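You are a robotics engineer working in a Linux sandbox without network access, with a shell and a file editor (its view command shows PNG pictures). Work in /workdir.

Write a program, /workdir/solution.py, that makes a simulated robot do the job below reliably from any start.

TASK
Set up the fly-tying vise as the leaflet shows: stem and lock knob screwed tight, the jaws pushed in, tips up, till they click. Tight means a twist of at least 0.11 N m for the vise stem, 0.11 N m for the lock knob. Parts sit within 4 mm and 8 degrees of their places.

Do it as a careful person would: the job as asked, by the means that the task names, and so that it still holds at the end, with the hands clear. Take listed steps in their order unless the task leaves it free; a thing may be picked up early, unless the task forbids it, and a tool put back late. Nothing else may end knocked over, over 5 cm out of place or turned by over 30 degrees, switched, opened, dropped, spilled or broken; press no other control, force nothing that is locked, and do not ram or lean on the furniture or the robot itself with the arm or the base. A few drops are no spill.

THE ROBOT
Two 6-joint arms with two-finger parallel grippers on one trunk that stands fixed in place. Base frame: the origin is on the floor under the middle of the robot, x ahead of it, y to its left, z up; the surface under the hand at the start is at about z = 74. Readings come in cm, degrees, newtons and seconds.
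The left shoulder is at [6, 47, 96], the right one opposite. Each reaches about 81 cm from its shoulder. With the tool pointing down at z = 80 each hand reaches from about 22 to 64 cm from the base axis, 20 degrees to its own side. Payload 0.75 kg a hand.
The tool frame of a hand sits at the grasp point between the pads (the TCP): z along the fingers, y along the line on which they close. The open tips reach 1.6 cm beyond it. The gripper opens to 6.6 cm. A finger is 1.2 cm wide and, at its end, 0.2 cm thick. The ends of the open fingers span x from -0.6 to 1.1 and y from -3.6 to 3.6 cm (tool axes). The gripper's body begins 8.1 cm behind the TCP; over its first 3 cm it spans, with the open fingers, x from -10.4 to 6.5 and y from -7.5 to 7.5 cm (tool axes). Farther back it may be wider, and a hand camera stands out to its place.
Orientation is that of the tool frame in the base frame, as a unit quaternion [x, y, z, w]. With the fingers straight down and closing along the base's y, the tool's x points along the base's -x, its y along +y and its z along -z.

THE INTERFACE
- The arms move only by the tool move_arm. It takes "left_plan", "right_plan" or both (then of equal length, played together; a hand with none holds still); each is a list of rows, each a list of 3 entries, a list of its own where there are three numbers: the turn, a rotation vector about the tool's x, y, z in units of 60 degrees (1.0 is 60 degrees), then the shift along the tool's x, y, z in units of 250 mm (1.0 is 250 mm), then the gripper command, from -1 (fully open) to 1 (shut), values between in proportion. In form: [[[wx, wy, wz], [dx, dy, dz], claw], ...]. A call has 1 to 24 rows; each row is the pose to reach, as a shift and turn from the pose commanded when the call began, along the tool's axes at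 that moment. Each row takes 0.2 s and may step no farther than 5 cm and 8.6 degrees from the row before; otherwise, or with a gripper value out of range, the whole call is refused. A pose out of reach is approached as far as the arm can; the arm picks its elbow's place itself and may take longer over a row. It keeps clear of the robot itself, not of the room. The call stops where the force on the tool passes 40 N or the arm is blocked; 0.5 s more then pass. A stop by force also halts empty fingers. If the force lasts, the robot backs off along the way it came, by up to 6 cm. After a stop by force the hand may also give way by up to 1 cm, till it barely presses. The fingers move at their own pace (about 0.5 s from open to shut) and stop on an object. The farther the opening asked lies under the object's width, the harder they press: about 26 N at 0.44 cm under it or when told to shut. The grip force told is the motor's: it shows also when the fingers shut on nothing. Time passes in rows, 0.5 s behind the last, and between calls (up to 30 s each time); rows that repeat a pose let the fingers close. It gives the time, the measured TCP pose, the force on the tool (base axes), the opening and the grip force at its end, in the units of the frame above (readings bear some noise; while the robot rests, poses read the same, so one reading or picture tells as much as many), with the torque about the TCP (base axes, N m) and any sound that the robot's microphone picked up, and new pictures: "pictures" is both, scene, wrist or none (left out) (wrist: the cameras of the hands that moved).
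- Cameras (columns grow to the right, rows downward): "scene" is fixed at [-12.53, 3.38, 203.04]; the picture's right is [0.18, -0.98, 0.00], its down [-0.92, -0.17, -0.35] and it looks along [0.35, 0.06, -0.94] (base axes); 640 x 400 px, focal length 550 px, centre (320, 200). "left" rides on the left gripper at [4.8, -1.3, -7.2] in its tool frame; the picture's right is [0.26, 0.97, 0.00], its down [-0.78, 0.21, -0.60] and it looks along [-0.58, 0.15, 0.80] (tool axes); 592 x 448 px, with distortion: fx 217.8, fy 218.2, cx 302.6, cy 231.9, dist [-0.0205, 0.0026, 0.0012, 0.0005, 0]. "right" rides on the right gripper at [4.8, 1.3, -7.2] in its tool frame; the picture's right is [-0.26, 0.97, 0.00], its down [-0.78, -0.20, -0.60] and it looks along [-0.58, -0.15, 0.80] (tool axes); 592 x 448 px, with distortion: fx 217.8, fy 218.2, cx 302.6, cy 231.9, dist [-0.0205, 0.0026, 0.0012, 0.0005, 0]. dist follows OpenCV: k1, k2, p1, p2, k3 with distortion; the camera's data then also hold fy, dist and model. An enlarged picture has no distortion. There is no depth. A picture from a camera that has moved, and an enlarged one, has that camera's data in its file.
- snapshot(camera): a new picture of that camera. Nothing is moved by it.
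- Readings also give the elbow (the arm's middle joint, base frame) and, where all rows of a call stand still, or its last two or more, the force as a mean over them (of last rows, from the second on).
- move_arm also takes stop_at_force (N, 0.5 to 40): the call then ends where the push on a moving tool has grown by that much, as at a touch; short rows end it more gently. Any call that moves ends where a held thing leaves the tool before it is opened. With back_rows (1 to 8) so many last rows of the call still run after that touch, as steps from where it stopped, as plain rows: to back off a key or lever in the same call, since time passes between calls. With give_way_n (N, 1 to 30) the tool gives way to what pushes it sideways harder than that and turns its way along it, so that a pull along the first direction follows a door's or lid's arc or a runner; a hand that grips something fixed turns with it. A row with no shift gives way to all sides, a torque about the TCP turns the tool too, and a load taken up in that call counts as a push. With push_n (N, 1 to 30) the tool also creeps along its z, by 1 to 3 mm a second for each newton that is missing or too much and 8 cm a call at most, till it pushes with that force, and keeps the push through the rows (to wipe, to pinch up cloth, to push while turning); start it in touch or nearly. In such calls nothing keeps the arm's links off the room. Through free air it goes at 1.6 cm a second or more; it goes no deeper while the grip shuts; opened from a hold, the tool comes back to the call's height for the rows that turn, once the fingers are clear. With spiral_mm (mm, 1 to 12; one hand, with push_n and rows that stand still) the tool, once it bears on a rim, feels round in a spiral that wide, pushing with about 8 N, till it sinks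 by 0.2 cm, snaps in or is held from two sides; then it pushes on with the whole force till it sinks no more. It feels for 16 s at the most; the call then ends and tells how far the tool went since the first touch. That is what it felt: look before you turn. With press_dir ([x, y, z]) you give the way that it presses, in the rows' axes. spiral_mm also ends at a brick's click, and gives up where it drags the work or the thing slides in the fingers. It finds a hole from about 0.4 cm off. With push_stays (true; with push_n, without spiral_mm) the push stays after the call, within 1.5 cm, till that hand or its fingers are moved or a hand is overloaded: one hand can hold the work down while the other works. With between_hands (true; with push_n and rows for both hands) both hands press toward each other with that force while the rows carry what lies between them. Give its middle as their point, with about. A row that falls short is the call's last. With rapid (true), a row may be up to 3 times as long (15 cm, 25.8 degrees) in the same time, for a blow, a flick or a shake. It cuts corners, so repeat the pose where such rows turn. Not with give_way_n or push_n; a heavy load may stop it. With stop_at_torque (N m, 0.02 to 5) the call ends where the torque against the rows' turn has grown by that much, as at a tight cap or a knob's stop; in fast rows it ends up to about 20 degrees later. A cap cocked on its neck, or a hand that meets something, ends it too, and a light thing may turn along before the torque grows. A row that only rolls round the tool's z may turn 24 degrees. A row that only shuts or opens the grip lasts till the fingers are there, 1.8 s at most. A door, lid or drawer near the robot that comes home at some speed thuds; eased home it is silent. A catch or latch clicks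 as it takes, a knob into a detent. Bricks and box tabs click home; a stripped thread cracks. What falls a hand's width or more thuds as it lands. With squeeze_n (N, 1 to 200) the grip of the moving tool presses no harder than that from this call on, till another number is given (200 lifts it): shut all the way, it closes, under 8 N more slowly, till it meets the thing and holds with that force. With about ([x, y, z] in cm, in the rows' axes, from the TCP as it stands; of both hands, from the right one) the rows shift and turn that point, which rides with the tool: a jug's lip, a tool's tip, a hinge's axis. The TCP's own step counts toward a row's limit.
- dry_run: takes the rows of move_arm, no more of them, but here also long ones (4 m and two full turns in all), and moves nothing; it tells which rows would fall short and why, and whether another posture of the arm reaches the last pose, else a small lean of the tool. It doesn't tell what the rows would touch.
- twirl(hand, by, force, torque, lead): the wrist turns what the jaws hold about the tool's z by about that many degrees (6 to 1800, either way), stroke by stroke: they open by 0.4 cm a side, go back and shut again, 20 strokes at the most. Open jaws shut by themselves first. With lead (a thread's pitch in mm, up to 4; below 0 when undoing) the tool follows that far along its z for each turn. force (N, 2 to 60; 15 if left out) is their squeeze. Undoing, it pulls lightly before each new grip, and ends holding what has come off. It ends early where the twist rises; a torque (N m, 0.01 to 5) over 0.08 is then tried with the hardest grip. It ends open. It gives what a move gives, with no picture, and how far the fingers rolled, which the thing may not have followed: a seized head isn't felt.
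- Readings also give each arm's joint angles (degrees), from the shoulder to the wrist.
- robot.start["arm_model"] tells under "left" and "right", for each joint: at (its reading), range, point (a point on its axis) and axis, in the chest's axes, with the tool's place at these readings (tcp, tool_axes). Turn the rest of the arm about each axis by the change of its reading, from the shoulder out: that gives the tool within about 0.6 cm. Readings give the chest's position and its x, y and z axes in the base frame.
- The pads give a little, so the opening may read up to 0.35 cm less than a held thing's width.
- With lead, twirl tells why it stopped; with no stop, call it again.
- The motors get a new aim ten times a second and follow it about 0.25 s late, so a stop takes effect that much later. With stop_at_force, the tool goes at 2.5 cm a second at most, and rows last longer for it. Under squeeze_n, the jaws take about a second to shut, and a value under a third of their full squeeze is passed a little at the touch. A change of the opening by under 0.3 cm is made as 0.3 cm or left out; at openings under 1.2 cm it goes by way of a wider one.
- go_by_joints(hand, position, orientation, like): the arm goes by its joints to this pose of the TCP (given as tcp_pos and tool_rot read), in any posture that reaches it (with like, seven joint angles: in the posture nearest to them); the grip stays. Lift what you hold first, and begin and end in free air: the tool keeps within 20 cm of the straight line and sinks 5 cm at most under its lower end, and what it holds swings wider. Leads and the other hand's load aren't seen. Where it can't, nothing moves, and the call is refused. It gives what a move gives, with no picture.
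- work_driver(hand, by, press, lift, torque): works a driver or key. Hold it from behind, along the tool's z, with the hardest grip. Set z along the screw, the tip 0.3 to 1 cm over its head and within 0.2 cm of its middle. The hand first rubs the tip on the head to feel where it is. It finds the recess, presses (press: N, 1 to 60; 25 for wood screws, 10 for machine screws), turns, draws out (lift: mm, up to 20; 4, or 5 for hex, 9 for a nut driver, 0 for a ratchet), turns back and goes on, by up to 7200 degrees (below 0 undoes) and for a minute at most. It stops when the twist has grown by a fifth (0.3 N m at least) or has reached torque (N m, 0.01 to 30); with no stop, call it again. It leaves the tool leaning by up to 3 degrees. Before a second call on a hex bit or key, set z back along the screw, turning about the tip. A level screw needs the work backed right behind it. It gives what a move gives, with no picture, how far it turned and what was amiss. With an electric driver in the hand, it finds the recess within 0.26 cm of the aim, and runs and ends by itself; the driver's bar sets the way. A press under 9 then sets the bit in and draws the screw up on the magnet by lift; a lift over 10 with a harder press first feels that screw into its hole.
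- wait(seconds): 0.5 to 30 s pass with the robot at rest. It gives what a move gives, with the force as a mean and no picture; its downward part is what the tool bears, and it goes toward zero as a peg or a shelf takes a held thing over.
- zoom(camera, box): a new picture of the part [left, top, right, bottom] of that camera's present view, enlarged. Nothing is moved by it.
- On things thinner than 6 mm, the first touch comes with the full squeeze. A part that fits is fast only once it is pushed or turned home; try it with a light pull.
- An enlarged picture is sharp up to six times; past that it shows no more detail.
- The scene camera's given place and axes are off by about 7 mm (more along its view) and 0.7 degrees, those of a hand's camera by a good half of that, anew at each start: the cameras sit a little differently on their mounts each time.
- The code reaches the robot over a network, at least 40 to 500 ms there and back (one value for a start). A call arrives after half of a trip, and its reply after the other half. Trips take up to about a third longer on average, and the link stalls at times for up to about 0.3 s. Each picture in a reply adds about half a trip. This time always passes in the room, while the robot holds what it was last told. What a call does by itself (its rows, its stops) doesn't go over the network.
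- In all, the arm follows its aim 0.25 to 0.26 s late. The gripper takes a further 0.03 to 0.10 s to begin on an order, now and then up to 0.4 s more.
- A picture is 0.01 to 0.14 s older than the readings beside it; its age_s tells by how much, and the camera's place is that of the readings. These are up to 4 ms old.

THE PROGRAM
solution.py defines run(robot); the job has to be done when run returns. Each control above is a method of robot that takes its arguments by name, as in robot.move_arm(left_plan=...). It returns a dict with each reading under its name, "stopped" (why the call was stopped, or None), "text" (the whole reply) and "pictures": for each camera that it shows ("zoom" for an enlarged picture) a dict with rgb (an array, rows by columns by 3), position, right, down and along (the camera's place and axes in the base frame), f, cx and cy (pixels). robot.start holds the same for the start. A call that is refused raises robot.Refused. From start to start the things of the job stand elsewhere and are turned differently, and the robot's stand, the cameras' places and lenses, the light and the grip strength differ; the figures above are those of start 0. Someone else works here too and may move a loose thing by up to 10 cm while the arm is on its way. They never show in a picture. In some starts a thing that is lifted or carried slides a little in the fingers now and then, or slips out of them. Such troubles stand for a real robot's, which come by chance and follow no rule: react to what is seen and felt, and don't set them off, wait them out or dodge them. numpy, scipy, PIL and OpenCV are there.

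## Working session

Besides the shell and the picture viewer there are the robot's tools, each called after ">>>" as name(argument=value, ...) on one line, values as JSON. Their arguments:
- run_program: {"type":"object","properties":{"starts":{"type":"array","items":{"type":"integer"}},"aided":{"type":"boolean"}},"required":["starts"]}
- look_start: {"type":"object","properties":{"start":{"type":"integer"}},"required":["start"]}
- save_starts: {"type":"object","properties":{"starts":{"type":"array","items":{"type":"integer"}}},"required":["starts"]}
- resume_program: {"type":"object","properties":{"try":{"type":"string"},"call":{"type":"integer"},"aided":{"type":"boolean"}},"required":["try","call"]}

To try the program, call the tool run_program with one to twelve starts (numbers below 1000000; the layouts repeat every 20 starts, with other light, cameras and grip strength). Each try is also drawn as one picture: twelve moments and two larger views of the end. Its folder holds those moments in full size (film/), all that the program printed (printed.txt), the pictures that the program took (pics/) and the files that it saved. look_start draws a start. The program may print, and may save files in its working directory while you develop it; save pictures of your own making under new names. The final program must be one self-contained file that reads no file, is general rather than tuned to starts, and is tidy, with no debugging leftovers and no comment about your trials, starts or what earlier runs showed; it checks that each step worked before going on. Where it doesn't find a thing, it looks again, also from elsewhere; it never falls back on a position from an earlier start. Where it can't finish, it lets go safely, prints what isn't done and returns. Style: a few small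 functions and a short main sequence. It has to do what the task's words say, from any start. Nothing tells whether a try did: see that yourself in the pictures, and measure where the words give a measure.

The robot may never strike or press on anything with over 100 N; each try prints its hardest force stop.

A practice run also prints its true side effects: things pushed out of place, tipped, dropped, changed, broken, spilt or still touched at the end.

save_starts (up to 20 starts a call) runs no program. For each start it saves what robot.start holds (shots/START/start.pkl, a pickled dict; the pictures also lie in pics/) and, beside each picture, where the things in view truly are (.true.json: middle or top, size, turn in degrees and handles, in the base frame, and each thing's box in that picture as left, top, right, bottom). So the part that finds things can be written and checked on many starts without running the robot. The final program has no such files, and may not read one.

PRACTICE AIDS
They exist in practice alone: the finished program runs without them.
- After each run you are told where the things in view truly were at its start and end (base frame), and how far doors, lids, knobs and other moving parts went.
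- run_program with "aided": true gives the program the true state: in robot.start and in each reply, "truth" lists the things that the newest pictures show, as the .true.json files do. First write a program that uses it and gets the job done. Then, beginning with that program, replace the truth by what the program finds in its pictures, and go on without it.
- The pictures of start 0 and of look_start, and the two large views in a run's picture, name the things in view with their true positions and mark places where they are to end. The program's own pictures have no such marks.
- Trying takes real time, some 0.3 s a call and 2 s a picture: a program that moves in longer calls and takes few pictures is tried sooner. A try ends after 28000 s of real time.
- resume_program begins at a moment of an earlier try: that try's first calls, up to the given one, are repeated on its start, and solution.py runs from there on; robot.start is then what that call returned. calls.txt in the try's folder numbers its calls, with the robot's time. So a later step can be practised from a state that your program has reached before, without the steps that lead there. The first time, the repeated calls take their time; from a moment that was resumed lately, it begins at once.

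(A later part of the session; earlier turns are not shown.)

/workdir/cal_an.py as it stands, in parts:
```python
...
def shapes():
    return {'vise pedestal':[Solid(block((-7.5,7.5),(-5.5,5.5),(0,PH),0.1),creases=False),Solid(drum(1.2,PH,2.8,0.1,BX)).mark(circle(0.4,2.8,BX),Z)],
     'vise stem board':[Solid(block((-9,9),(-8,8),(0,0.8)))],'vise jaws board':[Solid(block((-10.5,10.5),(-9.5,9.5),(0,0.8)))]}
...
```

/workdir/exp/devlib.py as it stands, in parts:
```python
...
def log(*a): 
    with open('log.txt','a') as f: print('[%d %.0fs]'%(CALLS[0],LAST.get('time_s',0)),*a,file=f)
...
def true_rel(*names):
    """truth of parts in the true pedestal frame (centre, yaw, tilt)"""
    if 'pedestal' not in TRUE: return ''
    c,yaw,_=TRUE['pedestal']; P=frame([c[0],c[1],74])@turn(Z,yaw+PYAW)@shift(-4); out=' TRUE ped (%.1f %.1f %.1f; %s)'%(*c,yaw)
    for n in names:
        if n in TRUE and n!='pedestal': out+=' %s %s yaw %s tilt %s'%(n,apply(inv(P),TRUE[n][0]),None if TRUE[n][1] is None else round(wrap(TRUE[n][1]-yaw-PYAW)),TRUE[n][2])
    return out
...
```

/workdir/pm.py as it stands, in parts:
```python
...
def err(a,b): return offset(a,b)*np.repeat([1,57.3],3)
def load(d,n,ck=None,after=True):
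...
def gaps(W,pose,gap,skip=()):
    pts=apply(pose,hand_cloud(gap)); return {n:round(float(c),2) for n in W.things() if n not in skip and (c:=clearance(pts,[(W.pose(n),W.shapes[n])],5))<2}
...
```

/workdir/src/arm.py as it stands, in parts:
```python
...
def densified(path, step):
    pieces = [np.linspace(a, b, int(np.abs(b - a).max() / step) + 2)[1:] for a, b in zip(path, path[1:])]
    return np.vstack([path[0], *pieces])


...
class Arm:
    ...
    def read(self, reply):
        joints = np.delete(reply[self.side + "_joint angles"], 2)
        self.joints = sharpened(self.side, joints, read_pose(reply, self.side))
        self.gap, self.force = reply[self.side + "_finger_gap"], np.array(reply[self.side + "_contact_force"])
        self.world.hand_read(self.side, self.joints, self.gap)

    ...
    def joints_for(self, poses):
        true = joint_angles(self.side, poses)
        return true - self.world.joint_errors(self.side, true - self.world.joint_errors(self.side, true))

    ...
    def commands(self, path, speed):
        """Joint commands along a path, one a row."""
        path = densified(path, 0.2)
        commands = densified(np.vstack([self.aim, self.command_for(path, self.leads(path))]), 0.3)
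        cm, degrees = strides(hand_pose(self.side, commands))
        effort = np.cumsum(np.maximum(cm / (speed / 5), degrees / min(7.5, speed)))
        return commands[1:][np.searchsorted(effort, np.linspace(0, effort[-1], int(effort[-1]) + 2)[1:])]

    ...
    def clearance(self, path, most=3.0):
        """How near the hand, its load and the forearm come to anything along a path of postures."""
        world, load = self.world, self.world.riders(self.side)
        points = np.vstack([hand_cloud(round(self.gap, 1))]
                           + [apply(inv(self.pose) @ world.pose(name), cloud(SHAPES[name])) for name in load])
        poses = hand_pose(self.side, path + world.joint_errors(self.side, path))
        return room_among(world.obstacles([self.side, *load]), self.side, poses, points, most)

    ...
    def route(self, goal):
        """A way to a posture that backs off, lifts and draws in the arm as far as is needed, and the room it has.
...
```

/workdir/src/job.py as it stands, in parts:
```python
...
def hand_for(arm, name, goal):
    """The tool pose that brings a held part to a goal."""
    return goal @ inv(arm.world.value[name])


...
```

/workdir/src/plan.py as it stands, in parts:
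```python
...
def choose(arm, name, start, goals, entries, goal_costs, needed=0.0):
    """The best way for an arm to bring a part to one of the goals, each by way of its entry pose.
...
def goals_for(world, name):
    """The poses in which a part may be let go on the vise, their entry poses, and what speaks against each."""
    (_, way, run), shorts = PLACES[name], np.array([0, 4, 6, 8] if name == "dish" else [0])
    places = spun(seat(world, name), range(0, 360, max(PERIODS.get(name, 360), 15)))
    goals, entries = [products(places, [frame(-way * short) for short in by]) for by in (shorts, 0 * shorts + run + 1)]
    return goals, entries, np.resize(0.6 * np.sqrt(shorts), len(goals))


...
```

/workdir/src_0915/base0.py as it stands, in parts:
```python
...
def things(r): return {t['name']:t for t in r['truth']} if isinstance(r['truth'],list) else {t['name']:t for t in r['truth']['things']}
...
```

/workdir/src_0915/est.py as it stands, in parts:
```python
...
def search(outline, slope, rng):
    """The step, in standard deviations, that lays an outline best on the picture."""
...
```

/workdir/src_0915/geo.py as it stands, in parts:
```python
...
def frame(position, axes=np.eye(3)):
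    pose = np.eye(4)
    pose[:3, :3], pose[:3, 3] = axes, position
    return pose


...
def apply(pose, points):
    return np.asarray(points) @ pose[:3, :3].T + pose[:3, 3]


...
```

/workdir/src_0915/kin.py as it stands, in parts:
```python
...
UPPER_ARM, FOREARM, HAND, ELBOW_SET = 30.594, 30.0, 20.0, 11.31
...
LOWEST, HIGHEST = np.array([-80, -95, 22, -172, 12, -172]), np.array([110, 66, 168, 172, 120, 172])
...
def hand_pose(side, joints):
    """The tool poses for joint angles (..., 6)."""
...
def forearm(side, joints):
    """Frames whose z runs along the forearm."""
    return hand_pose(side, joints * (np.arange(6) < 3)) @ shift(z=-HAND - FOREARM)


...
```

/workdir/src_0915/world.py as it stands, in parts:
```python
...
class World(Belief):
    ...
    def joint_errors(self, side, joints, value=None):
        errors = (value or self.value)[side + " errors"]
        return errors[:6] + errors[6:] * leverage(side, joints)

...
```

```bash
cd /workdir; f(){ awk -v a=$2 -v b=$3 '{match($0,/^\[[0-9]+/); n=substr($0,2,RLENGTH-1)+0; if(n>=a&&n<=b)print}' runs/049_start$1/log.txt | sed -E "s/\{'[a-z]+': \(\[[^]]*\], ([-0-9.]+), ([-0-9.]+)\)\}/<\1,\2>/g; s/TRUE ped/TP/" | cut -c1-${4:-200}; }; f 157 520 540; f 157 570 578; f 157 661 678; f 157 697 760; echo; f 158 383 410; echo; f 161 328 345;
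```

```text
[520 830s] turn 2092 twist 0.04 lag -0.8 gap 2.23 z 94.74 [32.74 15.56 94.85] [-0.18] <66.0,0> <-179.0,0>
[521 831s] turn 2095 twist 0.05 lag -0.7 gap 2.23 z 94.74 [32.74 15.56 94.85] [-0.18] <63.0,0> <-179.0,0>
[522 832s] turn 2098 twist 0.04 lag -0.3 gap 2.23 z 94.74 [32.74 15.55 94.85] [-0.19] <60.0,0> <-179.0,0>
[523 833s] turn 2112 twist 0.03 lag -0.5 gap 2.23 z 94.73 [32.74 15.55 94.85] [-0.18] <47.0,0> <-179.0,0>
[524 833s] turn 2126 twist 0.04 lag -0.7 gap 2.23 z 94.73 [32.74 15.55 94.85] [-0.18] <33.0,0> <-179.0,0>
[525 834s] turn 2140 twist 0.07 lag -0.4 gap 2.23 z 94.73 [32.73 15.55 94.85] [-0.19] <18.0,0> <-179.0,0>
[526 835s] turn 2154 twist 0.07 lag -0.5 gap 2.23 z 94.72 [32.73 15.55 94.85] [-0.18] <5.0,0> <-179.0,0>
[527 836s] turn 2168 twist 0.11 lag -0.7 gap 2.23 z 94.72 [32.73 15.55 94.85] [-0.18] <-9.0,0> <-179.0,0>
[528 836s] turn 2172 twist 0.15 lag -0.7 gap 2.23 z 94.75 [32.75 15.55 94.85] [-0.17] <-13.0,0> <-179.0,0>
[529 837s] turn 2176 twist 0.20 lag -0.6 gap 2.23 z 94.76 [32.74 15.55 94.85] [-0.19] <-16.0,0> <-179.0,0>
[530 838s] turn 2180 twist 0.25 lag -0.7 gap 2.23 z 94.75 [32.74 15.55 94.85] [-0.21] <-19.0,0> <-179.0,0>
[531 839s] turn 2184 twist 0.23 lag -0.9 gap 2.23 z 94.75 [32.75 15.59 94.85] [-0.25] <-19.0,0> <-179.0,0>
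[532 840s] turn 2188 twist 0.26 lag -1.1 gap 2.25 z 94.75 [32.77 15.62 94.85] [-0.25] <-21.0,0> <-179.0,0>
[533 840s] turn 2192 twist 0.14 lag -0.9 gap 2.21 z 94.73 [32.79 15.68 94.85] [-0.25] <-21.0,0> <-179.0,0>
[534 841s] turn 2196 twist 0.13 lag -0.5 gap 2.18 z 94.74 [32.84 15.74 94.85] [-0.25] <-21.0,0> <-179.0,0>
[535 842s] turn 2200 twist 0.19 lag -0.8 gap 2.14 z 94.74 [32.88 15.79 94.85] [-0.25] <-21.0,0> <-179.0,0>
[536 843s] turn 2204 twist 0.14 lag -0.9 gap 2.11 z 94.75 [32.93 15.89 94.86] [-0.25] <-22.0,0> <-179.0,0>
[537 844s] turn 2208 twist 0.01 lag -0.6 gap 1.57 z 94.74 [33.25 16.27 94.87] [-0.25] <-21.0,0> <-179.0,0>
[537 844s] TROUBLE the grip on the knob has slipped
[570 886s] turn 2210 twist 0.21 lag -0.3 gap 2.29 z 94.64 [32.71 15.56 94.84] [0.09] <-22.0,0> <-179.0,0>
[571 887s] turn 2212 twist 0.21 lag -0.6 gap 2.30 z 94.64 [32.71 15.56 94.84] [0.11] <-22.0,0> <-179.0,0>
[572 888s] turn 2215 twist 0.17 lag -0.4 gap 2.30 z 94.64 [32.7  15.56 94.84] [0.11] <-22.0,0> <-179.0,0>
[573 889s] turn 2219 twist 0.13 lag -0.4 gap 2.29 z 94.64 [32.7  15.56 94.84] [0.12] <-22.0,0> <-179.0,0>
[574 890s] turn 2223 twist 0.10 lag -0.4 gap 2.27 z 94.65 [32.7  15.55 94.84] [0.1] <-22.0,0> <-179.0,0>
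[575 890s] turn 2227 twist 0.17 lag -0.6 gap 2.27 z 94.65 [32.71 15.55 94.84] [0.1] <-22.0,0> <-179.0,0>
[576 891s] turn 2231 twist 0.27 lag -0.8 gap 2.23 z 94.65 [32.7  15.54 94.84] [0.05] <-23.0,0> <-179.0,0>
[577 892s] hand yaw -7.1
[661 1026s] straddle [-0.1   0.12 -0.05  0.18  0.17 -0.03] [-0.02 -0.02 -0.6   0.1   0.    0.45]  TP (36.0 15.9 75.4; -179.0) knob [-0.   -0.03 19.3 ] yaw -23 tilt 0
[666 1030s] idle 0.02
[672 1035s] turn 2234 twist 0.22 lag -1.0 gap 2.27 z 94.77 [32.5  15.4  94.85] [-0.07] <-22.0,0> <-179.0,0>
[673 1036s] turn 2236 twist 0.20 lag -1.0 gap 2.29 z 94.76 [32.51 15.39 94.85] [-0.1] <-23.0,0> <-179.0,0>
[674 1037s] turn 2238 twist 0.08 lag -0.8 gap 2.27 z 94.76 [32.51 15.4  94.85] [-0.15] <-23.0,0> <-179.0,0>
[675 1038s] turn 2252 twist 0.24 lag -1.0 gap 2.21 z 94.75 [32.35 15.39 94.86] [-0.25] <-23.0,0> <-179.0,0>
[676 1038s] turn 2256 twist 0.00 lag -0.3 gap 2.11 z 94.76 [32.23 15.39 94.86] [-0.25] <-23.0,0> <-178.0,0>
[677 1039s] turn 2270 twist -0.03 lag -0.8 gap 1.82 z 94.82 [31.88 15.1  94.87] [-0.25] <-21.0,1> <-176.0,0>
[677 1039s] TROUBLE the grip on the knob has slipped
[697 1066s] straddle [-0.   -0.12  0.04 -0.11 -0.24 -0.11] [ 0.03  0.   -0.62  0.56 -0.21 -0.4 ]  TP (35.7 15.2 75.4; -173.0) knob [ 0.08  0.08 19.3 ] yaw -25 tilt 0
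[702 1070s] idle 0.03
[709 1078s] turn 2273 twist 0.21 lag -0.7 gap 2.29 z 94.72 [32.38 14.49 94.86] [-0.08] <-18.0,0> <-173.0,0>
[710 1079s] turn 2276 twist 0.23 lag -0.5 gap 2.30 z 94.71 [32.39 14.48 94.86] [-0.08] <-18.0,0> <-173.0,0>
[711 1079s] turn 2278 twist 0.19 lag -0.6 gap 2.30 z 94.72 [32.39 14.48 94.86] [-0.08] <-18.0,0> <-173.0,0>
[712 1080s] turn 2282 twist 0.18 lag -0.5 gap 2.30 z 94.72 [32.39 14.47 94.86] [-0.08] <-19.0,0> <-173.0,0>
[713 1081s] turn 2286 twist 0.12 lag -0.5 gap 2.29 z 94.72 [32.39 14.48 94.86] [-0.08] <-19.0,0> <-173.0,0>
[714 1082s] turn 2290 twist 0.08 lag -0.5 gap 2.25 z 94.73 [32.39 14.47 94.86] [-0.08] <-19.0,0> <-173.0,0>
[715 1082s] turn 2304 twist 0.25 lag -0.8 gap 2.27 z 94.73 [32.38 14.45 94.86] [-0.22] <-21.0,0> <-173.0,0>
[716 1083s] turn 2308 twist 0.20 lag -0.7 gap 2.27 z 94.75 [32.34 14.45 94.86] [-0.25] <-21.0,0> <-173.0,0>
[717 1084s] turn 2312 twist 0.08 lag -0.9 gap 2.23 z 94.75 [32.3  14.46 94.86] [-0.25] <-21.0,0> <-173.0,0>
[718 1085s] turn 2326 twist 0.25 lag -1.2 gap 2.21 z 94.73 [32.1  14.57 94.87] [-0.25] <-21.0,0> <-173.0,0>
[719 1086s] turn 2330 twist 0.09 lag -0.4 gap 2.09 z 94.75 [32.04 14.61 94.87] [-0.25] <-21.0,0> <-173.0,0>
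[720 1086s] turn 2344 twist 0.19 lag -0.7 gap 1.91 z 94.80 [31.97 14.6  94.87] [-0.25] <-21.0,1> <-173.0,1>
[720 1086s] TROUBLE the grip on the knob has slipped
[728 1097s] look left pedestal pedestal -0.11 |stem 0.27 0.32 moved [-0.15 -0.03 -0.04 -0.15  0.03 -0.22]
[729 1097s] look right pedestal pedestal 0.16 0.17 0.17 |stem 0.60 0.41 0.41 moved [ 0.17  0.05 -0.24  0.23  0.12  0.12]
[729 1097s] discover knob [0.25] ('pedestal', array([32.3 , 14.56, 92.51,  0.51, -0.74, 19.35])) <-22.0,0>
[729 1097s] CHECKPOINT knob_5
[732 1102s] look right knob knob 0.25 0.23 |head 0.16 0.16 moved [ 0.01  0.13 -0.11 -0.46  0.35  0.52]
[736 1111s] look left head head 0.21 0.28 |pedestal -0.07 moved [-0.13  0.03 -0.   -0.08 -0.05  0.07]
[738 1112s] look left head head 0.30 0.31 |pedestal -0.11 moved [ 0.08  0.03 -0.08 -0.05  0.04 -0.04]
[739 1114s] straddle [ 0.1   0.    0.02  0.07 -0.22 -0.21] [ 0.01  0.01 -0.62  0.21 -0.24 -0.47]  TP (35.7 15.2 75.4; -173.0) knob [ 0.08  0.08 19.3 ] yaw -29 tilt 0
[744 1118s] idle 0.04
[751 1125s] turn 2346 twist 0.31 lag -1.0 gap 2.27 z 95.11 [32.31 14.43 94.87] [0.03] <-22.0,0> <-173.0,0>
[752 1126s] hand yaw 12.1
[754 1127s] look left pedestal pedestal 0.07 0.63 |stem 0.55 0.34 0.36 |stem board 0.52 |jaws board 0.21 |head 0.95 |dish 0.68 |cradle 0.86 |knob 0.32 moved [-0.3   0.28  0.19 -0.38  0.13 -0.22]
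[754 1127s] fresh yaw 11.9  TP (35.7 15.2 75.4; -173.0) stem [ 0.08  0.08 10.6 ] yaw -80 tilt 0
[757 1135s] look right pedestal pedestal 0.23 -0.03 |stem 0.50 0.57 0.68 |stem board -0.20 |jaws board 0.27 |head 0.96 |jaws 0.85 |dish 0.60 |cradle 0.67 |sleeve -0.26 |knob 0.59 moved [ 0.18 -0.19  1
[758 1135s] look right knob knob 0.62 0.38 0.24 moved [ 0.11 -0.15 -1.29 -2.03  0.04 -0.81]
[758 1135s] tight knob False {'knob'} [-0.01 -0.01 19.    0.27 -0.07 14.34]  TP (35.7 15.2 75.4; -173.0) knob [ 0.08  0.08 19.3 ] yaw -29 tilt 0 stem [ 0.08  0.08 10.6 ] yaw -80 tilt 0 jaws [ 6.17  1.
[758 1135s] CHECKPOINT knob_6

[383 680s] straddle [ 0.03  0.06 -0.17  0.15 -0.05 -0.06] [ 0.02 -0.01  0.02 -0.16 -0.1   0.1 ]  TP (41.7 2.2 75.4; -179.0) knob [-0.   -0.03 19.9 ] yaw -83 tilt 0
[388 684s] idle 0.03
[394 693s] turn 224 twist 0.03 lag -0.6 gap 2.35 z 95.44 [37.65  2.3  94.81] [-0.07] <56.0,3> <-179.0,0>
[395 694s]    ! move_arm None ['heard: thud']
[405 708s] TROUBLE the grip on the knob has slipped

[328 652s] straddle [-0.02  0.03 -0.09 -0.05  0.05  0.11] [ 0.01 -0.12  0.03  0.49  0.81  0.05]  TP (37.1 13.7 75.4; -123.0) knob [-0.05 -0.01 19.9 ] yaw 113 tilt 0
[333 657s] idle 0.01
[343 670s] TROUBLE the grip on the knob has slipped
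```

```bash
cd /workdir; f(){ awk -v a=$2 -v b=$3 '{match($0,/^\[[0-9]+/); n=substr($0,2,RLENGTH-1)+0; if(n>=a&&n<=b)print}' runs/049_start$1/log.txt | sed -E "s/\{'[a-z]+': \(\[[^]]*\], ([-0-9.]+), ([-0-9.]+)\)\}/<\1,\2>/g; s/TRUE ped/TP/" | cut -c1-${4:-200}; }; f 161 225 275; echo; f 155 478 540
```

```text
[226 430s] look left head head 0.15 0.12 |stem board 0.27 moved [ 0.13 -0.05 -0.07  0.35  0.07  0.02]
[228 434s] grip head 2.35 [ 0.53 -0.04  2.19]
[230 435s] look left head head 0.12 |stem board -0.13 moved [-0.05 -0.    0.03 -0.01  0.35  0.04]
[230 435s] CHECKPOINT head_2
[232 439s] look left head head 0.02 |pedestal -0.26 |stem board 0.25 |cradle 0.23 |sleeve 0.30 |stem 0.38 moved [ 0.   -0.   -0.   -0.02 -0.03  0.01]
[234 444s] look right head head 0.14 0.16 |stem 0.29 0.31 |jaws board 0.08 |jaws 0.37 |dish 0.60 |cradle 0.22 |sleeve -0.16 moved [-0.15 -0.11  0.22  0.35  0.19  0.4 ]
[235 444s] look left head head 0.05 |stem 0.53 0.24 |pedestal 0.06 |stem board 0.24 |dish 0.10 |cradle 0.23 |sleeve 0.30 moved [-0.    0.    0.   -0.   -0.03  0.  ]
[237 449s] look left head head 0.05 moved [ 0.    0.    0.   -0.06 -0.05  0.  ]
[238 449s] look right head head 0.19 0.17 |stem 0.26 0.31 moved [-0.06 -0.04 -0.2   0.02  0.06 -0.25]
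[238 449s] backed head [-0.16  0.11  3.78  0.17  0.15  0.15] [-1.9  0.6 -1.2]
[240 454s] look left head head 0.05 moved [ 0.    0.    0.01 -0.03 -0.03  0.03]
[241 454s] look right head head 0.19 0.20 |stem 0.22 0.21 moved [-0.04 -0.04  0.01  0.    0.06 -0.02]
[241 454s] peck head [ 0.07  0.12  1.96  0.85 -0.87 -0.25] sunk 1.04 trim [0. 0. 0.] [0.5, 0.2, 1.0]  TP (40.2 13.9 75.4; -100.0) head [-0.15 -1.24 19.3 ] yaw -125 tilt 89
[241 454s] CHECKPOINT head_in
[242 458s] guide head [ 0.03 -0.01  0.98  0.45 -0.39 -0.38] [-1.7  1.   1.8]
[243 460s] guide head [ 0.04 -0.03  0.02  0.33 -0.24 -0.26] [-2.4  2.6  5.8]
[244 462s] guide head [ 0.03 -0.05  0.02  0.06 -0.   -0.18] [-1.9  2.6  6.8]
[246 463s] look right head head 0.17 0.18 |jaws board 0.34 |dish 0.42 |cradle 0.16 |sleeve -0.09 |stem 0.36 moved [-0.17  0.02  0.09  0.2   0.53  0.43]
[247 463s] look left head head 0.04 |pedestal -0.09 |stem board 0.30 |dish 0.09 |cradle 0.51 |sleeve 0.04 |stem 0.40 moved [ 0.02  0.03 -0.07 -0.39  0.28  0.03]
[247 463s] lay head [-0.04 -0.01 -0.02  0.19  0.04 -0.6 ] [-1.1, 2.4, 7.2]  TP (40.2 13.9 75.4; -100.0) head [-0.23 -1.35 17.4 ] yaw -95 tilt 90
[250 470s] look right head head 0.18 0.17 |jaws board 0.14 |dish 0.40 |cradle 0.13 |sleeve -0.15 |stem 0.41 moved [-0.21  0.17 -0.05 -0.71  1.27 -1.24]
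[251 470s] look left head head 0.10 |pedestal -0.12 |stem board 0.18 |dish 0.03 |cradle 0.36 |sleeve 0.21 |knob 0.04 |stem 0.42 moved [ 0.07 -0.02  0.03 -0.21  0.13  0.82]
[251 470s] laid head [-0.02 -0.04 -0.03  0.32  1.78 -0.39]  TP (40.2 13.9 75.4; -100.0) head [-0.23 -1.35 17.4 ] yaw 3 tilt 91
[251 470s] CHECKPOINT head_3
[251 470s] CHECKPOINT knob_1
[251 470s] plan knob left 1.64 [-0.6   0.16  1.99] tilt 42
[255 490s] look left knob knob 0.05 |stem board 0.37 moved [ 0.13  0.14 -0.11  0.24  0.63  0.11]
[257 493s] look left knob knob 0.02 |stem board -0.17 moved [ 0.08  0.05 -0.03  0.08  0.28  0.12]
[259 496s] grip knob 2.27 [0.94 0.13 1.74]
[261 497s] look left knob knob 0.16 0.17 |stem board -0.26 moved [ 0.02 -0.01  0.03 -0.01 -0.03  0.09]
[261 497s] CHECKPOINT knob_2
[261 497s] route left 0.28 [  0. -12.   0.   0.   0.   0.] [  7.71 -19.76  16.29   2.45   7.28   2.12]
[262 527s]    stop at {'left': [68.2, 38.5, 0.0, 90.3, -50.0, 43.0, 83.5], 'right': [9.4, -25.7, 0.0, 109.9, -0.1, 85.4, 9.3]} {'left': [0.0, 0.5, 0.8], 'right': [-0.1, -0.4, -1.2]}
[262 527s]    ! move_arm stopped in row 6 (left hand): the arm was blocked; the commanded pose is now the measured one ['stopped in row 6 (left hand): the arm was blocked; the commanded pose is now th
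[262 527s] TROUBLE the left arm was stopped: stopped in row 6 (left hand): the arm was blocked; the commanded pose is now the measured one
[266 530s] look left knob knob 0.23 0.21 |pedestal 1.42 |stem board 0.42 moved [-0.01  0.    0.01  0.07 -0.14  0.1 ]
[268 536s] discover jaws board [] None {'jaws board': ([38.1, 41.6, 74.9], -84.0, 0)}
[268 536s] discover jaws [0.0, -0.07, -0.05, -0.06, 0.0, 0.0] ('table', array([ 19.07,  21.4 ,  74.74,  69.29, -69.29, -69.29])) <77.0,90>
[268 536s] discover pedestal [-0.01, -0.03, -0.02, -0.03, -0.05, -0.09] ('table', array([35.97, 10.18, 73.94,  0.  ,  0.  , 60.  ])) <-123.0,0>

[478 752s] look left cradle cradle 0.13 0.12 |stem 0.35 0.35 0.31 moved [-0.01 -0.01  0.01  0.47  0.15  0.17]
[479 752s] look right cradle cradle 0.19 0.11 |stem 0.24 0.24 moved [ 0.03 -0.03  0.04  0.44  1.6  -0.15]
[479 752s] peck cradle [ 0.2  -0.05  6.4   0.52  0.17 -0.15] sunk -0.10 trim [-0.04  0.09  0.  ] [1.6, -0.6, 4.1]  TP (41.4 9.5 75.4; -31.0) cradle [ 4.57 -5.02 21.7 ] yaw 132 tilt 1
[481 757s] look left cradle cradle 0.57 0.45 0.42 |stem 0.33 0.36 0.39 moved [ 0.28 -0.02 -0.2  -0.4   9.86 -1.17]
[482 757s] look right cradle cradle 0.70 0.66 0.44 |stem 0.24 0.24 moved [  0.08   0.11   0.03   8.77  13.84 -19.15]
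[482 757s] peck cradle [ 0.23 -0.15  5.76 19.64 27.47  0.08] sunk 0.54 trim [-0.04  0.09  0.  ] [0.4, -0.5, 9.0]  TP (41.4 9.5 75.4; -31.0) cradle [ 4.77 -4.78 18.3 ] yaw 142 tilt 32
[482 757s] CHECKPOINT cradle_in
[483 762s] guide cradle [-0.09 -0.29  5.23 -1.25  1.79 -0.45] [ 4.6 -4.   2.5]
[484 764s] guide cradle [ 0.46 -0.03  3.64  0.19 -0.69  0.27] [0.1 1.  0. ]
[485 766s] guide cradle [-0.34 -0.35  3.92 -1.02  1.85 -0.02] [ 3.7 -4.3  2.1]
[487 767s] look left cradle cradle 0.75 0.24 |stem 0.28 0.32 moved [ 0.45 -0.06 -0.24  3.07  2.32 -3.61]
[488 767s] look right cradle cradle 0.30 0.23 |stem 0.25 0.24 moved [-0.09 -0.13  0.1   0.06  1.12 -1.94]
[490 770s]    ! move_arm None ['left hand out of reach, approached as far as the arm can: row 1 (row 1: the arm is stretched; short by 1.3 cm and 5.0 degrees)']
[490 770s] wiggle cradle [-0.7   0.31  5.57 -3.39  6.94 -0.34] [ 7.8 -7.8  8.5]  TP (41.3 9.6 75.8; -31.0) cradle [ 5.56 -3.96 18.9 ] yaw 138 tilt 3
[491 773s] guide cradle [ 1.22  0.92  4.61  0.3   0.99 -0.5 ] [  7.6 -11.5   7.8]
[492 775s] guide cradle [ 0.88  0.5   4.27 -0.5   2.07 -0.3 ] [ 5.5 -7.   7.4]
[493 777s] guide cradle [ 0.87  0.22  4.26 -0.63  2.22 -0.21] [  8.  -10.   10.1]
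[495 778s] look left cradle cradle 0.29 0.27 |stem 0.72 0.65 0.51 moved [ 0.   -0.01  0.02  0.15  0.26 -0.63]
[496 778s] look right cradle cradle 0.34 0.19 |stem 0.83 0.59 0.46 moved [ 0.21  0.17  0.16 -0.57  1.13 -1.85]
[497 783s] wiggle cradle [ 1.12  0.97  4.16  0.2   1.52 -0.92] [  9.6 -13.2  11.4]  TP (41.2 9.9 76.1; -30.0) cradle [ 6.26 -4.12 19.3 ] yaw 139 tilt 3
[498 786s] guide cradle [ 1.07  0.71  3.98 -0.51  1.76 -0.62] [ 7.1 -8.3  8. ]
[500 787s] look left cradle cradle 0.22 0.20 |stem 0.83 0.70 0.36 moved [-0.01 -0.01 -0.1   0.75  0.34 -0.12]
[501 787s] look right cradle cradle 0.28 0.16 |stem 0.35 0.38 0.30 moved [-0.66  0.85  0.14  0.65 -0.87 -3.48]
[502 792s] wiggle cradle [ 0.71  0.85  3.56 -0.03  1.74 -0.96] [  7.1 -10.5  10.7]  TP (41.0 10.0 76.1; -30.0) cradle [ 6.3  -3.98 19.3 ] yaw 141 tilt 3
[503 794s] guide cradle [ 0.74  0.69  3.54 -0.61  1.78 -0.6 ] [ 10.  -12.6  11.3]
[505 795s] look left cradle cradle 0.27 0.21 |stem 0.41 0.32 moved [-0.    0.04 -0.08 -0.81  1.07  0.49]
[506 795s] look right cradle cradle 0.22 0.09 |stem 0.42 0.48 0.32 moved [ 0.12  0.05 -0.06 -0.28  0.47 -2.64]
[507 800s] wiggle cradle [ 0.89  0.7   3.62  0.06  1.62 -0.66] [ 10.  -12.5  10.5]  TP (41.1 10.4 76.1; -28.0) cradle [ 6.34 -3.97 19.5 ] yaw 139 tilt 2
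[507 800s] TROUBLE the cradle catches on the stem
[516 808s] look left cradle cradle 0.48 0.16 |jaws board -0.09 |jaws 0.31 |stem 0.80 moved [-0.14  0.02 -0.13 -0.78 -0.04  0.35]
[518 810s] discover jaws [0.1, 0.12, -0.03, 0.09, 0.02, 0.08] ('table', array([41.15, 25.49, 76.23, -0.78,  0.01, 82.97])) <64.0,90>
[518 810s] CHECKPOINT cradle_4
[518 810s] TROUBLE the cradle lies badly in the hand
[523 815s] look left cradle cradle 0.10 |jaws board 0.80 |jaws 0.74 moved [-0.    0.   -0.    0.11  0.    0.07]
[523 815s] aside cradle [ 51.01  35.78  74.43   2.36   2.36 -89.98]
[526 859s]    stop at {'left': [1.5, 66.1, 0.0, 2.1, 37.0, 126.7, -110.1], 'right': [9.4, -25.2, 0.0, 110.0, 0.3, 84.9, 9.4]} {'left': [3.9, -0.5, 1.0], 'right': [0.5, 0.3, -0.9]}
[526 859s]    ! move_arm stopped in row 18 (left hand): the arm was blocked; the commanded pose is now the measured one ['stopped in row 18 (left hand): the arm was blocked; the commanded pose is now 
[526 859s] TROUBLE the left arm was stopped: stopped in row 18 (left hand): the arm was blocked; the commanded pose is now the measured one
[530 862s] look left cradle cradle 0.20 0.19 |pedestal 0.25 |stem board 0.64 |stem 0.91 moved [-0.    0.01  0.01 -0.1  -0.07  0.11]
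[530 862s] aside cradle [ 51.01  35.78  74.43   2.36   2.36 -89.98]
[532 894s] look left cradle cradle 0.27 0.29 |pedestal 0.60 |stem board 0.16 |jaws board 0.74 |head 0.41 |dish 0.26 |sleeve -0.24 |stem 0.39 moved [-0.01  0.    0.03 -0.67 -0.07 -0.52]
[536 900s] look left cradle cradle 0.04 |pedestal 0.46 |stem board 0.30 |jaws board 0.83 |head 0.34 |jaws 0.25 |dish 0.22 |stem 0.44 moved [ 0.55  0.1   0.25 -5.58  0.45 -7.08]
```

```bash
cd /workdir; cat > t_x6.py <<'EOF'
exec(open('/workdir/pm.py').read())
import time
d='runs/049_start161'
W,arms,p=load(d,261); a=arms[0]
print(err(np.eye(4),a.pose), err(np.eye(4),W.pose('pedestal')))
goal=choose(a,'knob',None,*goals_for(W,'knob'))[2]
g=a.joints_for(hand_for(a,'knob',goal@frame(-Z*(-0.27-2.5))))
print(a.joints,g,a.clearance(a.joints[None]),a.clearance(g[None]))
t=time.time(); room,path=a.route(g); print(room,path,time.time()-t)
P=densified(path,2.5)
def who(j):
    pose=hand_pose('left',j+W.joint_errors('left',j)); fa=forearm('left',j+W.joint_errors('left',j)); ax=apply(fa,np.linspace(0*Z,FOREARM*Z,11))
    return gaps(W,pose,2.3,['left','knob']), {n:round(float(c)-4,2) for n in W.things() if n not in('left','knob') and (c:=clearance(ax,[(W.pose(n),W.shapes[n])],9))<6}
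for j in P[:24:2]: print(j.round(0), round(a.clearance(j[None]),2), who(j))
j=np.array([68.2, 38.5, 90.3, -50.0, 43.0, 83.5]); print('stop',a.clearance(j[None]),who(j))
c=a.commands(path,21); print(c[:8].round(0))
print(LOWEST,HIGHEST)
EOF
export OMP_NUM_THREADS=1 OPENBLAS_NUM_THREADS=1; timeout 200 python3 t_x6.py; grep -h "] route" runs/049*/log.txt runs/047*/log.txt | grep -v "right -0.2" | cut -c1-110; cat src/kin.py | sed -n 1,76p
```

```text
[ 45.06  -1.14  79.25  19.09 136.71  -6.69] [39.94 10.2  73.94 -0.    0.   80.08]
[ 59.99  49.43  74.14 -52.65  36.67  81.72] [ 31.85  21.58  85.68  44.76  70.08 -93.96] 0.49429908118736987 2.570127097703825
0.28478572486726117 [[ 59.99  49.43  74.14 -52.65  36.67  81.72]
 [ 67.7   29.67  90.43 -50.2   43.95  83.84]
 [ 67.7   17.67  90.43 -50.2   43.95  83.84]
 [ 31.85   9.58  85.68  44.76  70.08 -93.96]
 [ 31.85  21.58  85.68  44.76  70.08 -93.96]
 [ 31.85  21.58  85.68  44.76  70.08 -93.96]] 26.18446922302246
[ 60.  49.  74. -53.  37.  82.] 0.49 ({'stem': 1.37, 'sleeve': 1.05, 'cradle': 0.86, 'head': 1.17}, {})
[ 62.  44.  78. -52.  38.  82.] -0.03 ({'stem': 1.67, 'sleeve': 1.5, 'cradle': 1.3, 'head': -0.03}, {})
[ 64.  40.  82. -51.  40.  83.] 0.28 ({'stem': 1.88, 'head': 0.28}, {})
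[ 66.  35.  86. -51.  42.  83.] 1.92 ({}, {})
[ 68.  30.  90. -50.  44.  84.] 3.0 ({}, {})
[ 68.  25.  90. -50.  44.  84.] 3.0 ({}, {})
[ 68.  20.  90. -50.  44.  84.] 3.0 ({}, {})
[ 67.  18.  90. -49.  44.  81.] 3.0 ({}, {})
[ 66.  17.  90. -46.  45.  76.] 3.0 ({}, {})
[ 65.  17.  90. -44.  46.  71.] 3.0 ({}, {})
[ 64.  17.  90. -41.  46.  67.] 3.0 ({}, {})
[ 63.  17.  90. -38.  47.  62.] 3.0 ({}, {})
stop 2.2862698299224875 ({}, {})
[[ 37.  26.  83.  22.  66. -81.]
 [ 38.  27.  82.  18.  64. -72.]
 [ 39.  28.  81.  13.  62. -63.]
 [ 41.  30.  81.   9.  61. -53.]
 [ 42.  31.  80.   5.  59. -43.]
 [ 44.  32.  80.  -0.  57. -33.]
 [ 45.  34.  79.  -5.  55. -23.]
 [ 47.  35.  79. -10.  53. -12.]]
[ -80  -95   22 -172   12 -172] [110  66 168 172 120 172]
[386 852s] route left 1.07 [  0. -12.   0.   0.   0.   0.] [0. 0. 0. 0. 0. 0.]
[261 497s] route left 0.28 [  0. -12.   0.   0.   0.   0.] [  7.71 -19.76  16.29   2.45   7.28   2.12]
[604 960s] route right 1.04 [ 0. -6.  0.  0.  0.  0.] [0. 0. 0. 0. 0. 0.]
[642 1048s] route right 1.16 [0. 0. 0. 0. 0. 0.] [0. 0. 0. 0. 0. 0.]
[260 497s] route left 0.47 [  0. -12.   0.   0.   0.   0.] [0. 0. 0. 0. 0. 0.]
[521 1064s] route right -0.19 [  0. -14.  10.   0.   0.   0.] [0. 0. 0. 0. 0. 0.]
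[521 1064s] route right -0.19 [  0. -14.  10.   0.   0.   0.] [0. 0. 0. 0. 0. 0.]
[495 1009s] route right 1.07 [0. 0. 0. 0. 0. 0.] [0. 0. 0. 0. 0. 0.]
[115 226s] route right -0.37 [0. 0. 0. 0. 0. 0.] [0. 0. 0. 0. 0. 0.]
[115 226s] route right -0.37 [0. 0. 0. 0. 0. 0.] [0. 0. 0. 0. 0. 0.]
[119 238s] route right 0.02 [  0. -14.  10.   0.   0.   0.] [0. 0. 0. 0. 0. 0.]
[438 702s] route right 1.15 [  0. -30.  20.   0.   0.   0.] [0. 0. 0. 0. 0. 0.]
# ---------------------------------------------------------------- the arms' kinematics

UPPER_ARM, FOREARM, HAND, ELBOW_SET = 30.594, 30.0, 20.0, 11.31
HANDED = {"left": -1, "right": 1}
LOWEST, HIGHEST = np.array([-80, -95, 22, -172, 12, -172]), np.array([110, 66, 168, 172, 120, 172])


def spin(axis, degrees):
    """Turn matrices about the y (1) or z (2) axis for any array of angles."""
    cos, sin = np.cos(np.radians(degrees)), np.sin(np.radians(degrees))
    a, b = (axis + 1) % 3, (axis + 2) % 3
    matrix = np.zeros(np.shape(cos) + (3, 3))
    matrix[..., axis, axis], matrix[..., a, a], matrix[..., b, b] = 1, cos, cos
    matrix[..., a, b], matrix[..., b, a] = -sin, sin
    return matrix


def shoulder(side):
    return np.array([6.0, -47.0 * HANDED[side], 96.0])


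def hand_pose(side, joints):
    """The tool poses for joint angles (..., 6)."""
    q, sign = np.moveaxis(joints, -1, 0), HANDED[side]
    waist = spin(2, sign * q[0])
    upper, fore = waist @ spin(1, q[1] + ELBOW_SET), waist @ spin(1, q[1] + q[2])
    pose = np.zeros(np.shape(q[0]) + (4, 4))
    pose[..., :3, :3], pose[..., 3, 3] = fore @ spin(2, sign * q[3]) @ spin(1, q[4]) @ spin(2, sign * q[5]), 1
    pose[..., :3, 3] = shoulder(side) + UPPER_ARM * upper[..., 2] + FOREARM * fore[..., 2] + HAND * pose[..., :3, 2]
    return pose


def joint_angles(side, poses):
    """The joint angles for tool poses (..., 4, 4), with the elbow up and the wrist always bent the same way."""
    sign, out = HANDED[side], np.moveaxis(poses[..., :3, 3] - HAND * poses[..., :3, 2] - shoulder(side), -1, 0)
    span, pitch = norm(out, axis=0), np.degrees(np.arctan2(np.hypot(out[0], out[1]), out[2]))
    at_shoulder, at_wrist = [np.degrees(np.arccos(np.clip((a * a + span ** 2 - b * b) / (2 * a * span), -1, 1)))
                             for a, b in ((UPPER_ARM, FOREARM), (FOREARM, UPPER_ARM))]
    rest = np.swapaxes(spin(2, heading(out)) @ spin(1, pitch + at_wrist), -1, -2) @ poses[..., :3, :3]
    return np.stack([sign * heading(out), pitch - at_shoulder - ELBOW_SET, at_shoulder + at_wrist + ELBOW_SET,
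                     sign * heading([rest[..., 0, 2], rest[..., 1, 2]]),
                     np.degrees(np.arccos(np.clip(rest[..., 2, 2], -1, 1))),
                     sign * heading([-rest[..., 2, 0], rest[..., 2, 1]])], axis=-1)


def forearm(side, joints):
    """Frames whose z runs along the forearm."""
    return hand_pose(side, joints * (np.arange(6) < 3)) @ shift(z=-HAND - FOREARM)


def neighbours(side, joints):
    """The tool pose, and the six poses with one joint turned by a tenth of a degree."""
    return hand_pose(side, joints[..., None, :] + np.vstack([np.zeros(6), np.eye(6) * 0.1]))


def leverage(side, joints):
    """How far the hand's weight sinks for a turn of each joint, in half metres a radian."""
    poses = neighbours(side, joints)
    heights = poses[..., 2, 3] - 11 * poses[..., 2, 2]
    return (heights[..., :1] - heights[..., 1:]) / np.radians(0.1) / 50


def sharpened(side, joints, pose):
    """Rounded joint readings, made finer by the tool pose read with them."""
    here, *others = neighbours(side, joints)
    weights = np.repeat([6, 30], 3)
    slopes = np.array([offset(here, other) * weights for other in others]) / 0.1
    return joints + np.linalg.solve(slopes @ slopes.T + np.eye(6), slopes @ (offset(here, pose) * weights))


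def strain(joints):
    """How awkward postures are: it grows near the joints' limits and a straight wrist, and is endless beyond them."""
    room = np.minimum(joints - LOWEST, HIGHEST - joints)
    return np.where((room > 0).all(-1), np.exp(-np.abs(room) / 12).sum(-1), np.inf)
```

```bash
cd /workdir; f(){ awk -v a=$2 -v b=$3 '{match($0,/^\[[0-9]+/); n=substr($0,2,RLENGTH-1)+0; if(n>=a&&n<=b)print}' runs/049_start$1/log.txt | sed -E "s/\{'[a-z]+': \(\[[^]]*\], ([-0-9.]+), ([-0-9.]+)\)\}/<\1,\2>/g; s/TRUE ped/TP/" | cut -c1-${4:-200}; }; f 163 440 475 | grep -v "] look"; echo; f 156 124 240 170| grep -v "] peck\|backed\|guide" | head -60; python3 - <<'EOF'
import glob,re
import numpy as np
D=[];F=[]
for d in glob.glob('/workdir/runs/04[679]_start*'):
    first=True
    for l in open(d+'/log.txt'):
        m=re.search(r'turn (\d+) twist.*gap ([\d.]+) z ([\d.]+) \[ *\S+ +\S+ +([\d.]+) *\]',l)
        if m and float(m[2])>2 and int(m[1])<2092:
            (F if int(m[1])<300 else D).append(float(m[3])-float(m[4]))
print(np.mean(D),np.std(D),np.sort(F).round(2))
EOF
```

```text
[442 853s] backed jaws [ 2.59  0.02 -0.21  1.73  0.54  0.04] [ 3.3 -2.8 -1.2]
[445 858s] peck jaws [ 1.59  0.07 -0.02  0.46  0.17  1.79] sunk 0.41 trim [0. 0. 0.] [1.4, -2.3, -1.2]  TP (43.1 12.0 75.4; 69.0) jaws [ 7.73  0.04 18.  ] yaw -89 tilt 90
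[445 858s] CHECKPOINT jaws_in
[448 863s] slide [ 0.23 -0.01  0.02 -0.19  0.46 -0.55] [ 0.8 -1.8 -2.8]  TP (43.1 12.0 75.4; 69.0) jaws [ 6.28 -0.09 18.  ] yaw -59 tilt 90
[448 863s] TROUBLE the vise cannot be steadied
[457 881s] discover jaws [0.45, 0.43, 0.35] ('pedestal', array([  44.45,   13.42,   91.4 ,    0.5 ,    1.04, -112.31])) <-112.0,91>
[457 881s] CHECKPOINT jaws_4
[457 881s] plan jaws left 1.02 [3.86 0.   1.17] tilt 12
[465 900s] grip jaws 1.52 [ 3.96 -0.01  0.32]
[465 900s] steady right [ 1.   -0.57  5.7 ] tilt 90
[474 924s] grip sleeve 1.68 [ 5.57 -0.14  1.07]
[474 924s] CHECKPOINT steadied

[126 217s] look right pedestal stem 0.19 0.22 moved [-0.31  0.02  0.15  0.07 -0.18  0.2 ]
[127 217s] look right stem stem 0.24 0.23 moved [-0.03 -0.04 -0.    0.8   0.09  0.37]
[127 217s] tight stem False {'stem'} [-0.   -0.    1.79  0.07  0.05  4.35]  TP (45.2 11.8 75.4; 20.0) stem [ 0.04 -0.05 10.6 ] yaw -174 tilt 0 jaws [ -3.37 -19.67   3.2 ]
[127 217s] CHECKPOINT stem_4
[127 217s] CHECKPOINT dish_1
[127 217s] plan dish left 15.61 [ 0.43  0.25 -0.06] tilt 165
[131 254s] look left dish dish 0.15 0.15 |jaws 0.25 moved [ 0.08  0.14  0.33 -0.52 -0.33  0.31]
[133 257s] look left dish dish 0.21 0.22 moved [-0.03  0.07  0.09 -0.14  0.27  0.08]
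[135 260s] grip dish 2.1 [0.35 0.21 0.18]
[137 261s] look left dish dish 0.40 0.40 0.37 |jaws board -0.28 |jaws 0.14 moved [-0.02  0.08  0.1   0.52 -0.12 -0.14]
[137 261s] aside dish [ 25.99   6.98  75.97 180.01   0.     0.  ]
[139 266s] look left dish dish 0.42 0.43 0.42 |stem board 0.25 moved [-0.02  0.01  0.01  0.06 -0.22  0.19]
[143 271s] look left dish dish 0.18 0.18 moved [-0.05 -0.07  0.19  0.62  0.55  0.38]
[143 271s] CHECKPOINT dish_2
[143 271s] plan dish left 13.21 [ 0.49 -0.   -0.06] tilt 165
[146 304s] look left dish dish 0.11 moved [-0.06 -0.03  0.33 -0.32  0.34  0.26]
[148 306s] look left dish dish 0.20 0.21 moved [-0.04  0.02  0.19  0.37  0.27  0.01]
[150 309s] grip dish 2.08 [ 0.41 -0.01  0.03]
[152 310s] look left dish dish 0.36 0.34 0.29 moved [-0.02  0.03 -0.05 -1.27  0.9   1.09]
[152 310s] aside dish [ 28.99  21.98  75.94 180.01   0.     0.  ]
[154 313s] look left dish dish 0.36 0.35 0.37 |jaws board 0.04 moved [ 0.01 -0.   -0.02  0.05  0.17  0.03]
[158 319s] look left dish dish 0.13 0.15 |jaws board 0.83 moved [-0.05  0.07  0.31  0.24  0.53 -0.42]
[158 319s] CHECKPOINT dish_3
[158 319s] plan dish left 13.91 [ 0.47 -0.13 -0.06] tilt 165
[161 349s] look left dish dish 0.20 0.17 |jaws board 0.33 moved [-0.08  0.04  0.3   0.    0.13  0.16]
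[161 349s] discover dish [0.16, 0.14, 0.13, 0.21, 0.21, 0.21] ('table', array([ 37.48,  17.78,  74.16,   0.08,   0.46, 127.09])) <-179.0,0>
[163 353s] look left dish dish 0.20 0.27 |jaws board 0.95 moved [-0.08  0.    0.23  0.1  -0.01  0.22]
[165 356s] grip dish 2.04 [ 0.37 -0.14  0.05]
[167 357s] look left dish dish 0.32 0.31 moved [-0.1   0.07  0.09  0.07  0.55  1.63]
[167 357s] aside dish [ 32.85   4.18  75.93  68.89 166.31   0.  ]
[170 366s] look left dish dish 0.41 0.43 0.42 |pedestal 0.02 moved [-0.01  0.    0.02 -0.21 -0.17  0.22]
[174 371s] look left dish dish 0.14 0.14 moved [ 0.22 -0.1  -0.17 -1.09  2.58 -1.06]
[174 371s] CHECKPOINT dish_4
[174 371s] plan dish left 13.90 [ 0.1  -0.03 -0.16] tilt -165
[178 408s] look left dish dish 0.21 0.19 |pedestal 0.34 moved [-0.06 -0.07  0.56 -0.47  1.18  0.17]
[180 411s] look left dish dish 0.21 0.18 |pedestal 0.73 moved [ 0.08 -0.    0.28 -0.03  0.2  -0.29]
[182 414s] grip dish 2.04 [0.03 0.02 0.16]
[184 415s] look left dish dish 0.25 0.29 |pedestal 0.62 moved [-0.01 -0.02  0.11 -0.6  -0.56 -0.01]
[184 415s] aside dish [ 35.85   1.18  75.92  68.89 166.31   0.  ]
[186 417s] look left dish dish 0.29 0.22 |pedestal 0.11 |stem board 0.48 moved [ 0.03 -0.12  0.17  0.44  1.43  1.51]
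[190 423s] look left dish dish 0.18 0.17 |pedestal 0.51 |stem board 0.29 moved [ 0.03  0.09  0.57 -0.7  -0.58 -1.14]
[190 423s] CHECKPOINT dish_5
[190 423s] plan dish left 13.63 [ 0.1   0.03 -0.16] tilt -165
[193 454s] look left dish dish 0.10 |pedestal 0.50 |stem board 0.65 moved [ 0.13 -0.03  0.6   0.66 -0.17 -0.82]
[195 456s] look left dish dish 0.14 0.14 |pedestal 0.78 |stem board 0.69 moved [ 0.02 -0.02  0.08 -0.12 -0.41  0.05]
[197 459s] grip dish 2.04 [0.11 0.05 0.16]
[199 460s] look left dish dish 0.15 0.16 |pedestal 0.27 |stem board 0.21 |head 0.34 moved [-0.07 -0.02 -0.05 -0.42 -2.    0.23]
[199 460s] aside dish [  29.98    8.01   75.92  127.29 -127.29   -0.  ]
[201 466s] look left dish dish 1.14 0.14 |pedestal 0.25 |jaws board 0.35 moved [ 0.11 -0.01 -0.2   0.3  -6.72  0.07]
[205 471s] look left dish dish -0.01 |pedestal 0.18 moved [ 0.01  0.01 -0.05 -0.88 -9.59 -0.17]
[205 471s] CHECKPOINT dish_6
[205 471s] plan dish left 13.67 [ 0.47  0.13 -0.06] tilt 165
[209 505s] look left dish dish 0.30 0.28 |pedestal 0.40 moved [ 0.13  0.18  0.68 -2.   -3.74 -0.29]
[209 505s] discover dish [0.21, 0.23, 0.3, 0.22, 0.32, 0.19] ('table', array([ 35.35,   1.58,  74.01,   0.69,   0.25, 165.71])) <91.0,0>
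[209 505s] SURPRISE dish [ 35.35   1.58  74.01   0.69   0.25 165.71] <91.0,0>
[209 505s] CHECKPOINT dish_7
[209 505s] plan dish left 2.60 [-0.01  0.    1.92] tilt 12
[212 513s] look left dish dish 0.21 0.21 |pedestal 0.46 |stem board 0.48 moved [-0.19  0.19  0.18 -0.13  0.17 -0.05]
[212 513s] discover dish [0.15, 0.16, 0.16, 0.15, 0.17, 0.07] ('table', array([  25.15,    5.  ,   75.45, -176.43,   35.53,    0.2 ])) <91.0,0>
[214 516s] look left dish dish 0.26 0.26 |pedestal 0.56 |stem board 0.27 moved [ 0.04  0.05  0.06  0.25 -0.02 -0.14]
-0.04522388059701346 0.17335172489549805 [-0.25 -0.23 -0.23 -0.22 -0.19 -0.18 -0.16 -0.14 -0.11 -0.1  -0.08 -0.08
  0.01  0.01  0.03  0.03  0.06  0.07  0.07  0.07  0.08  0.1   0.12  0.13
  0.14  0.14  0.18  0.26  0.38  0.63]
```

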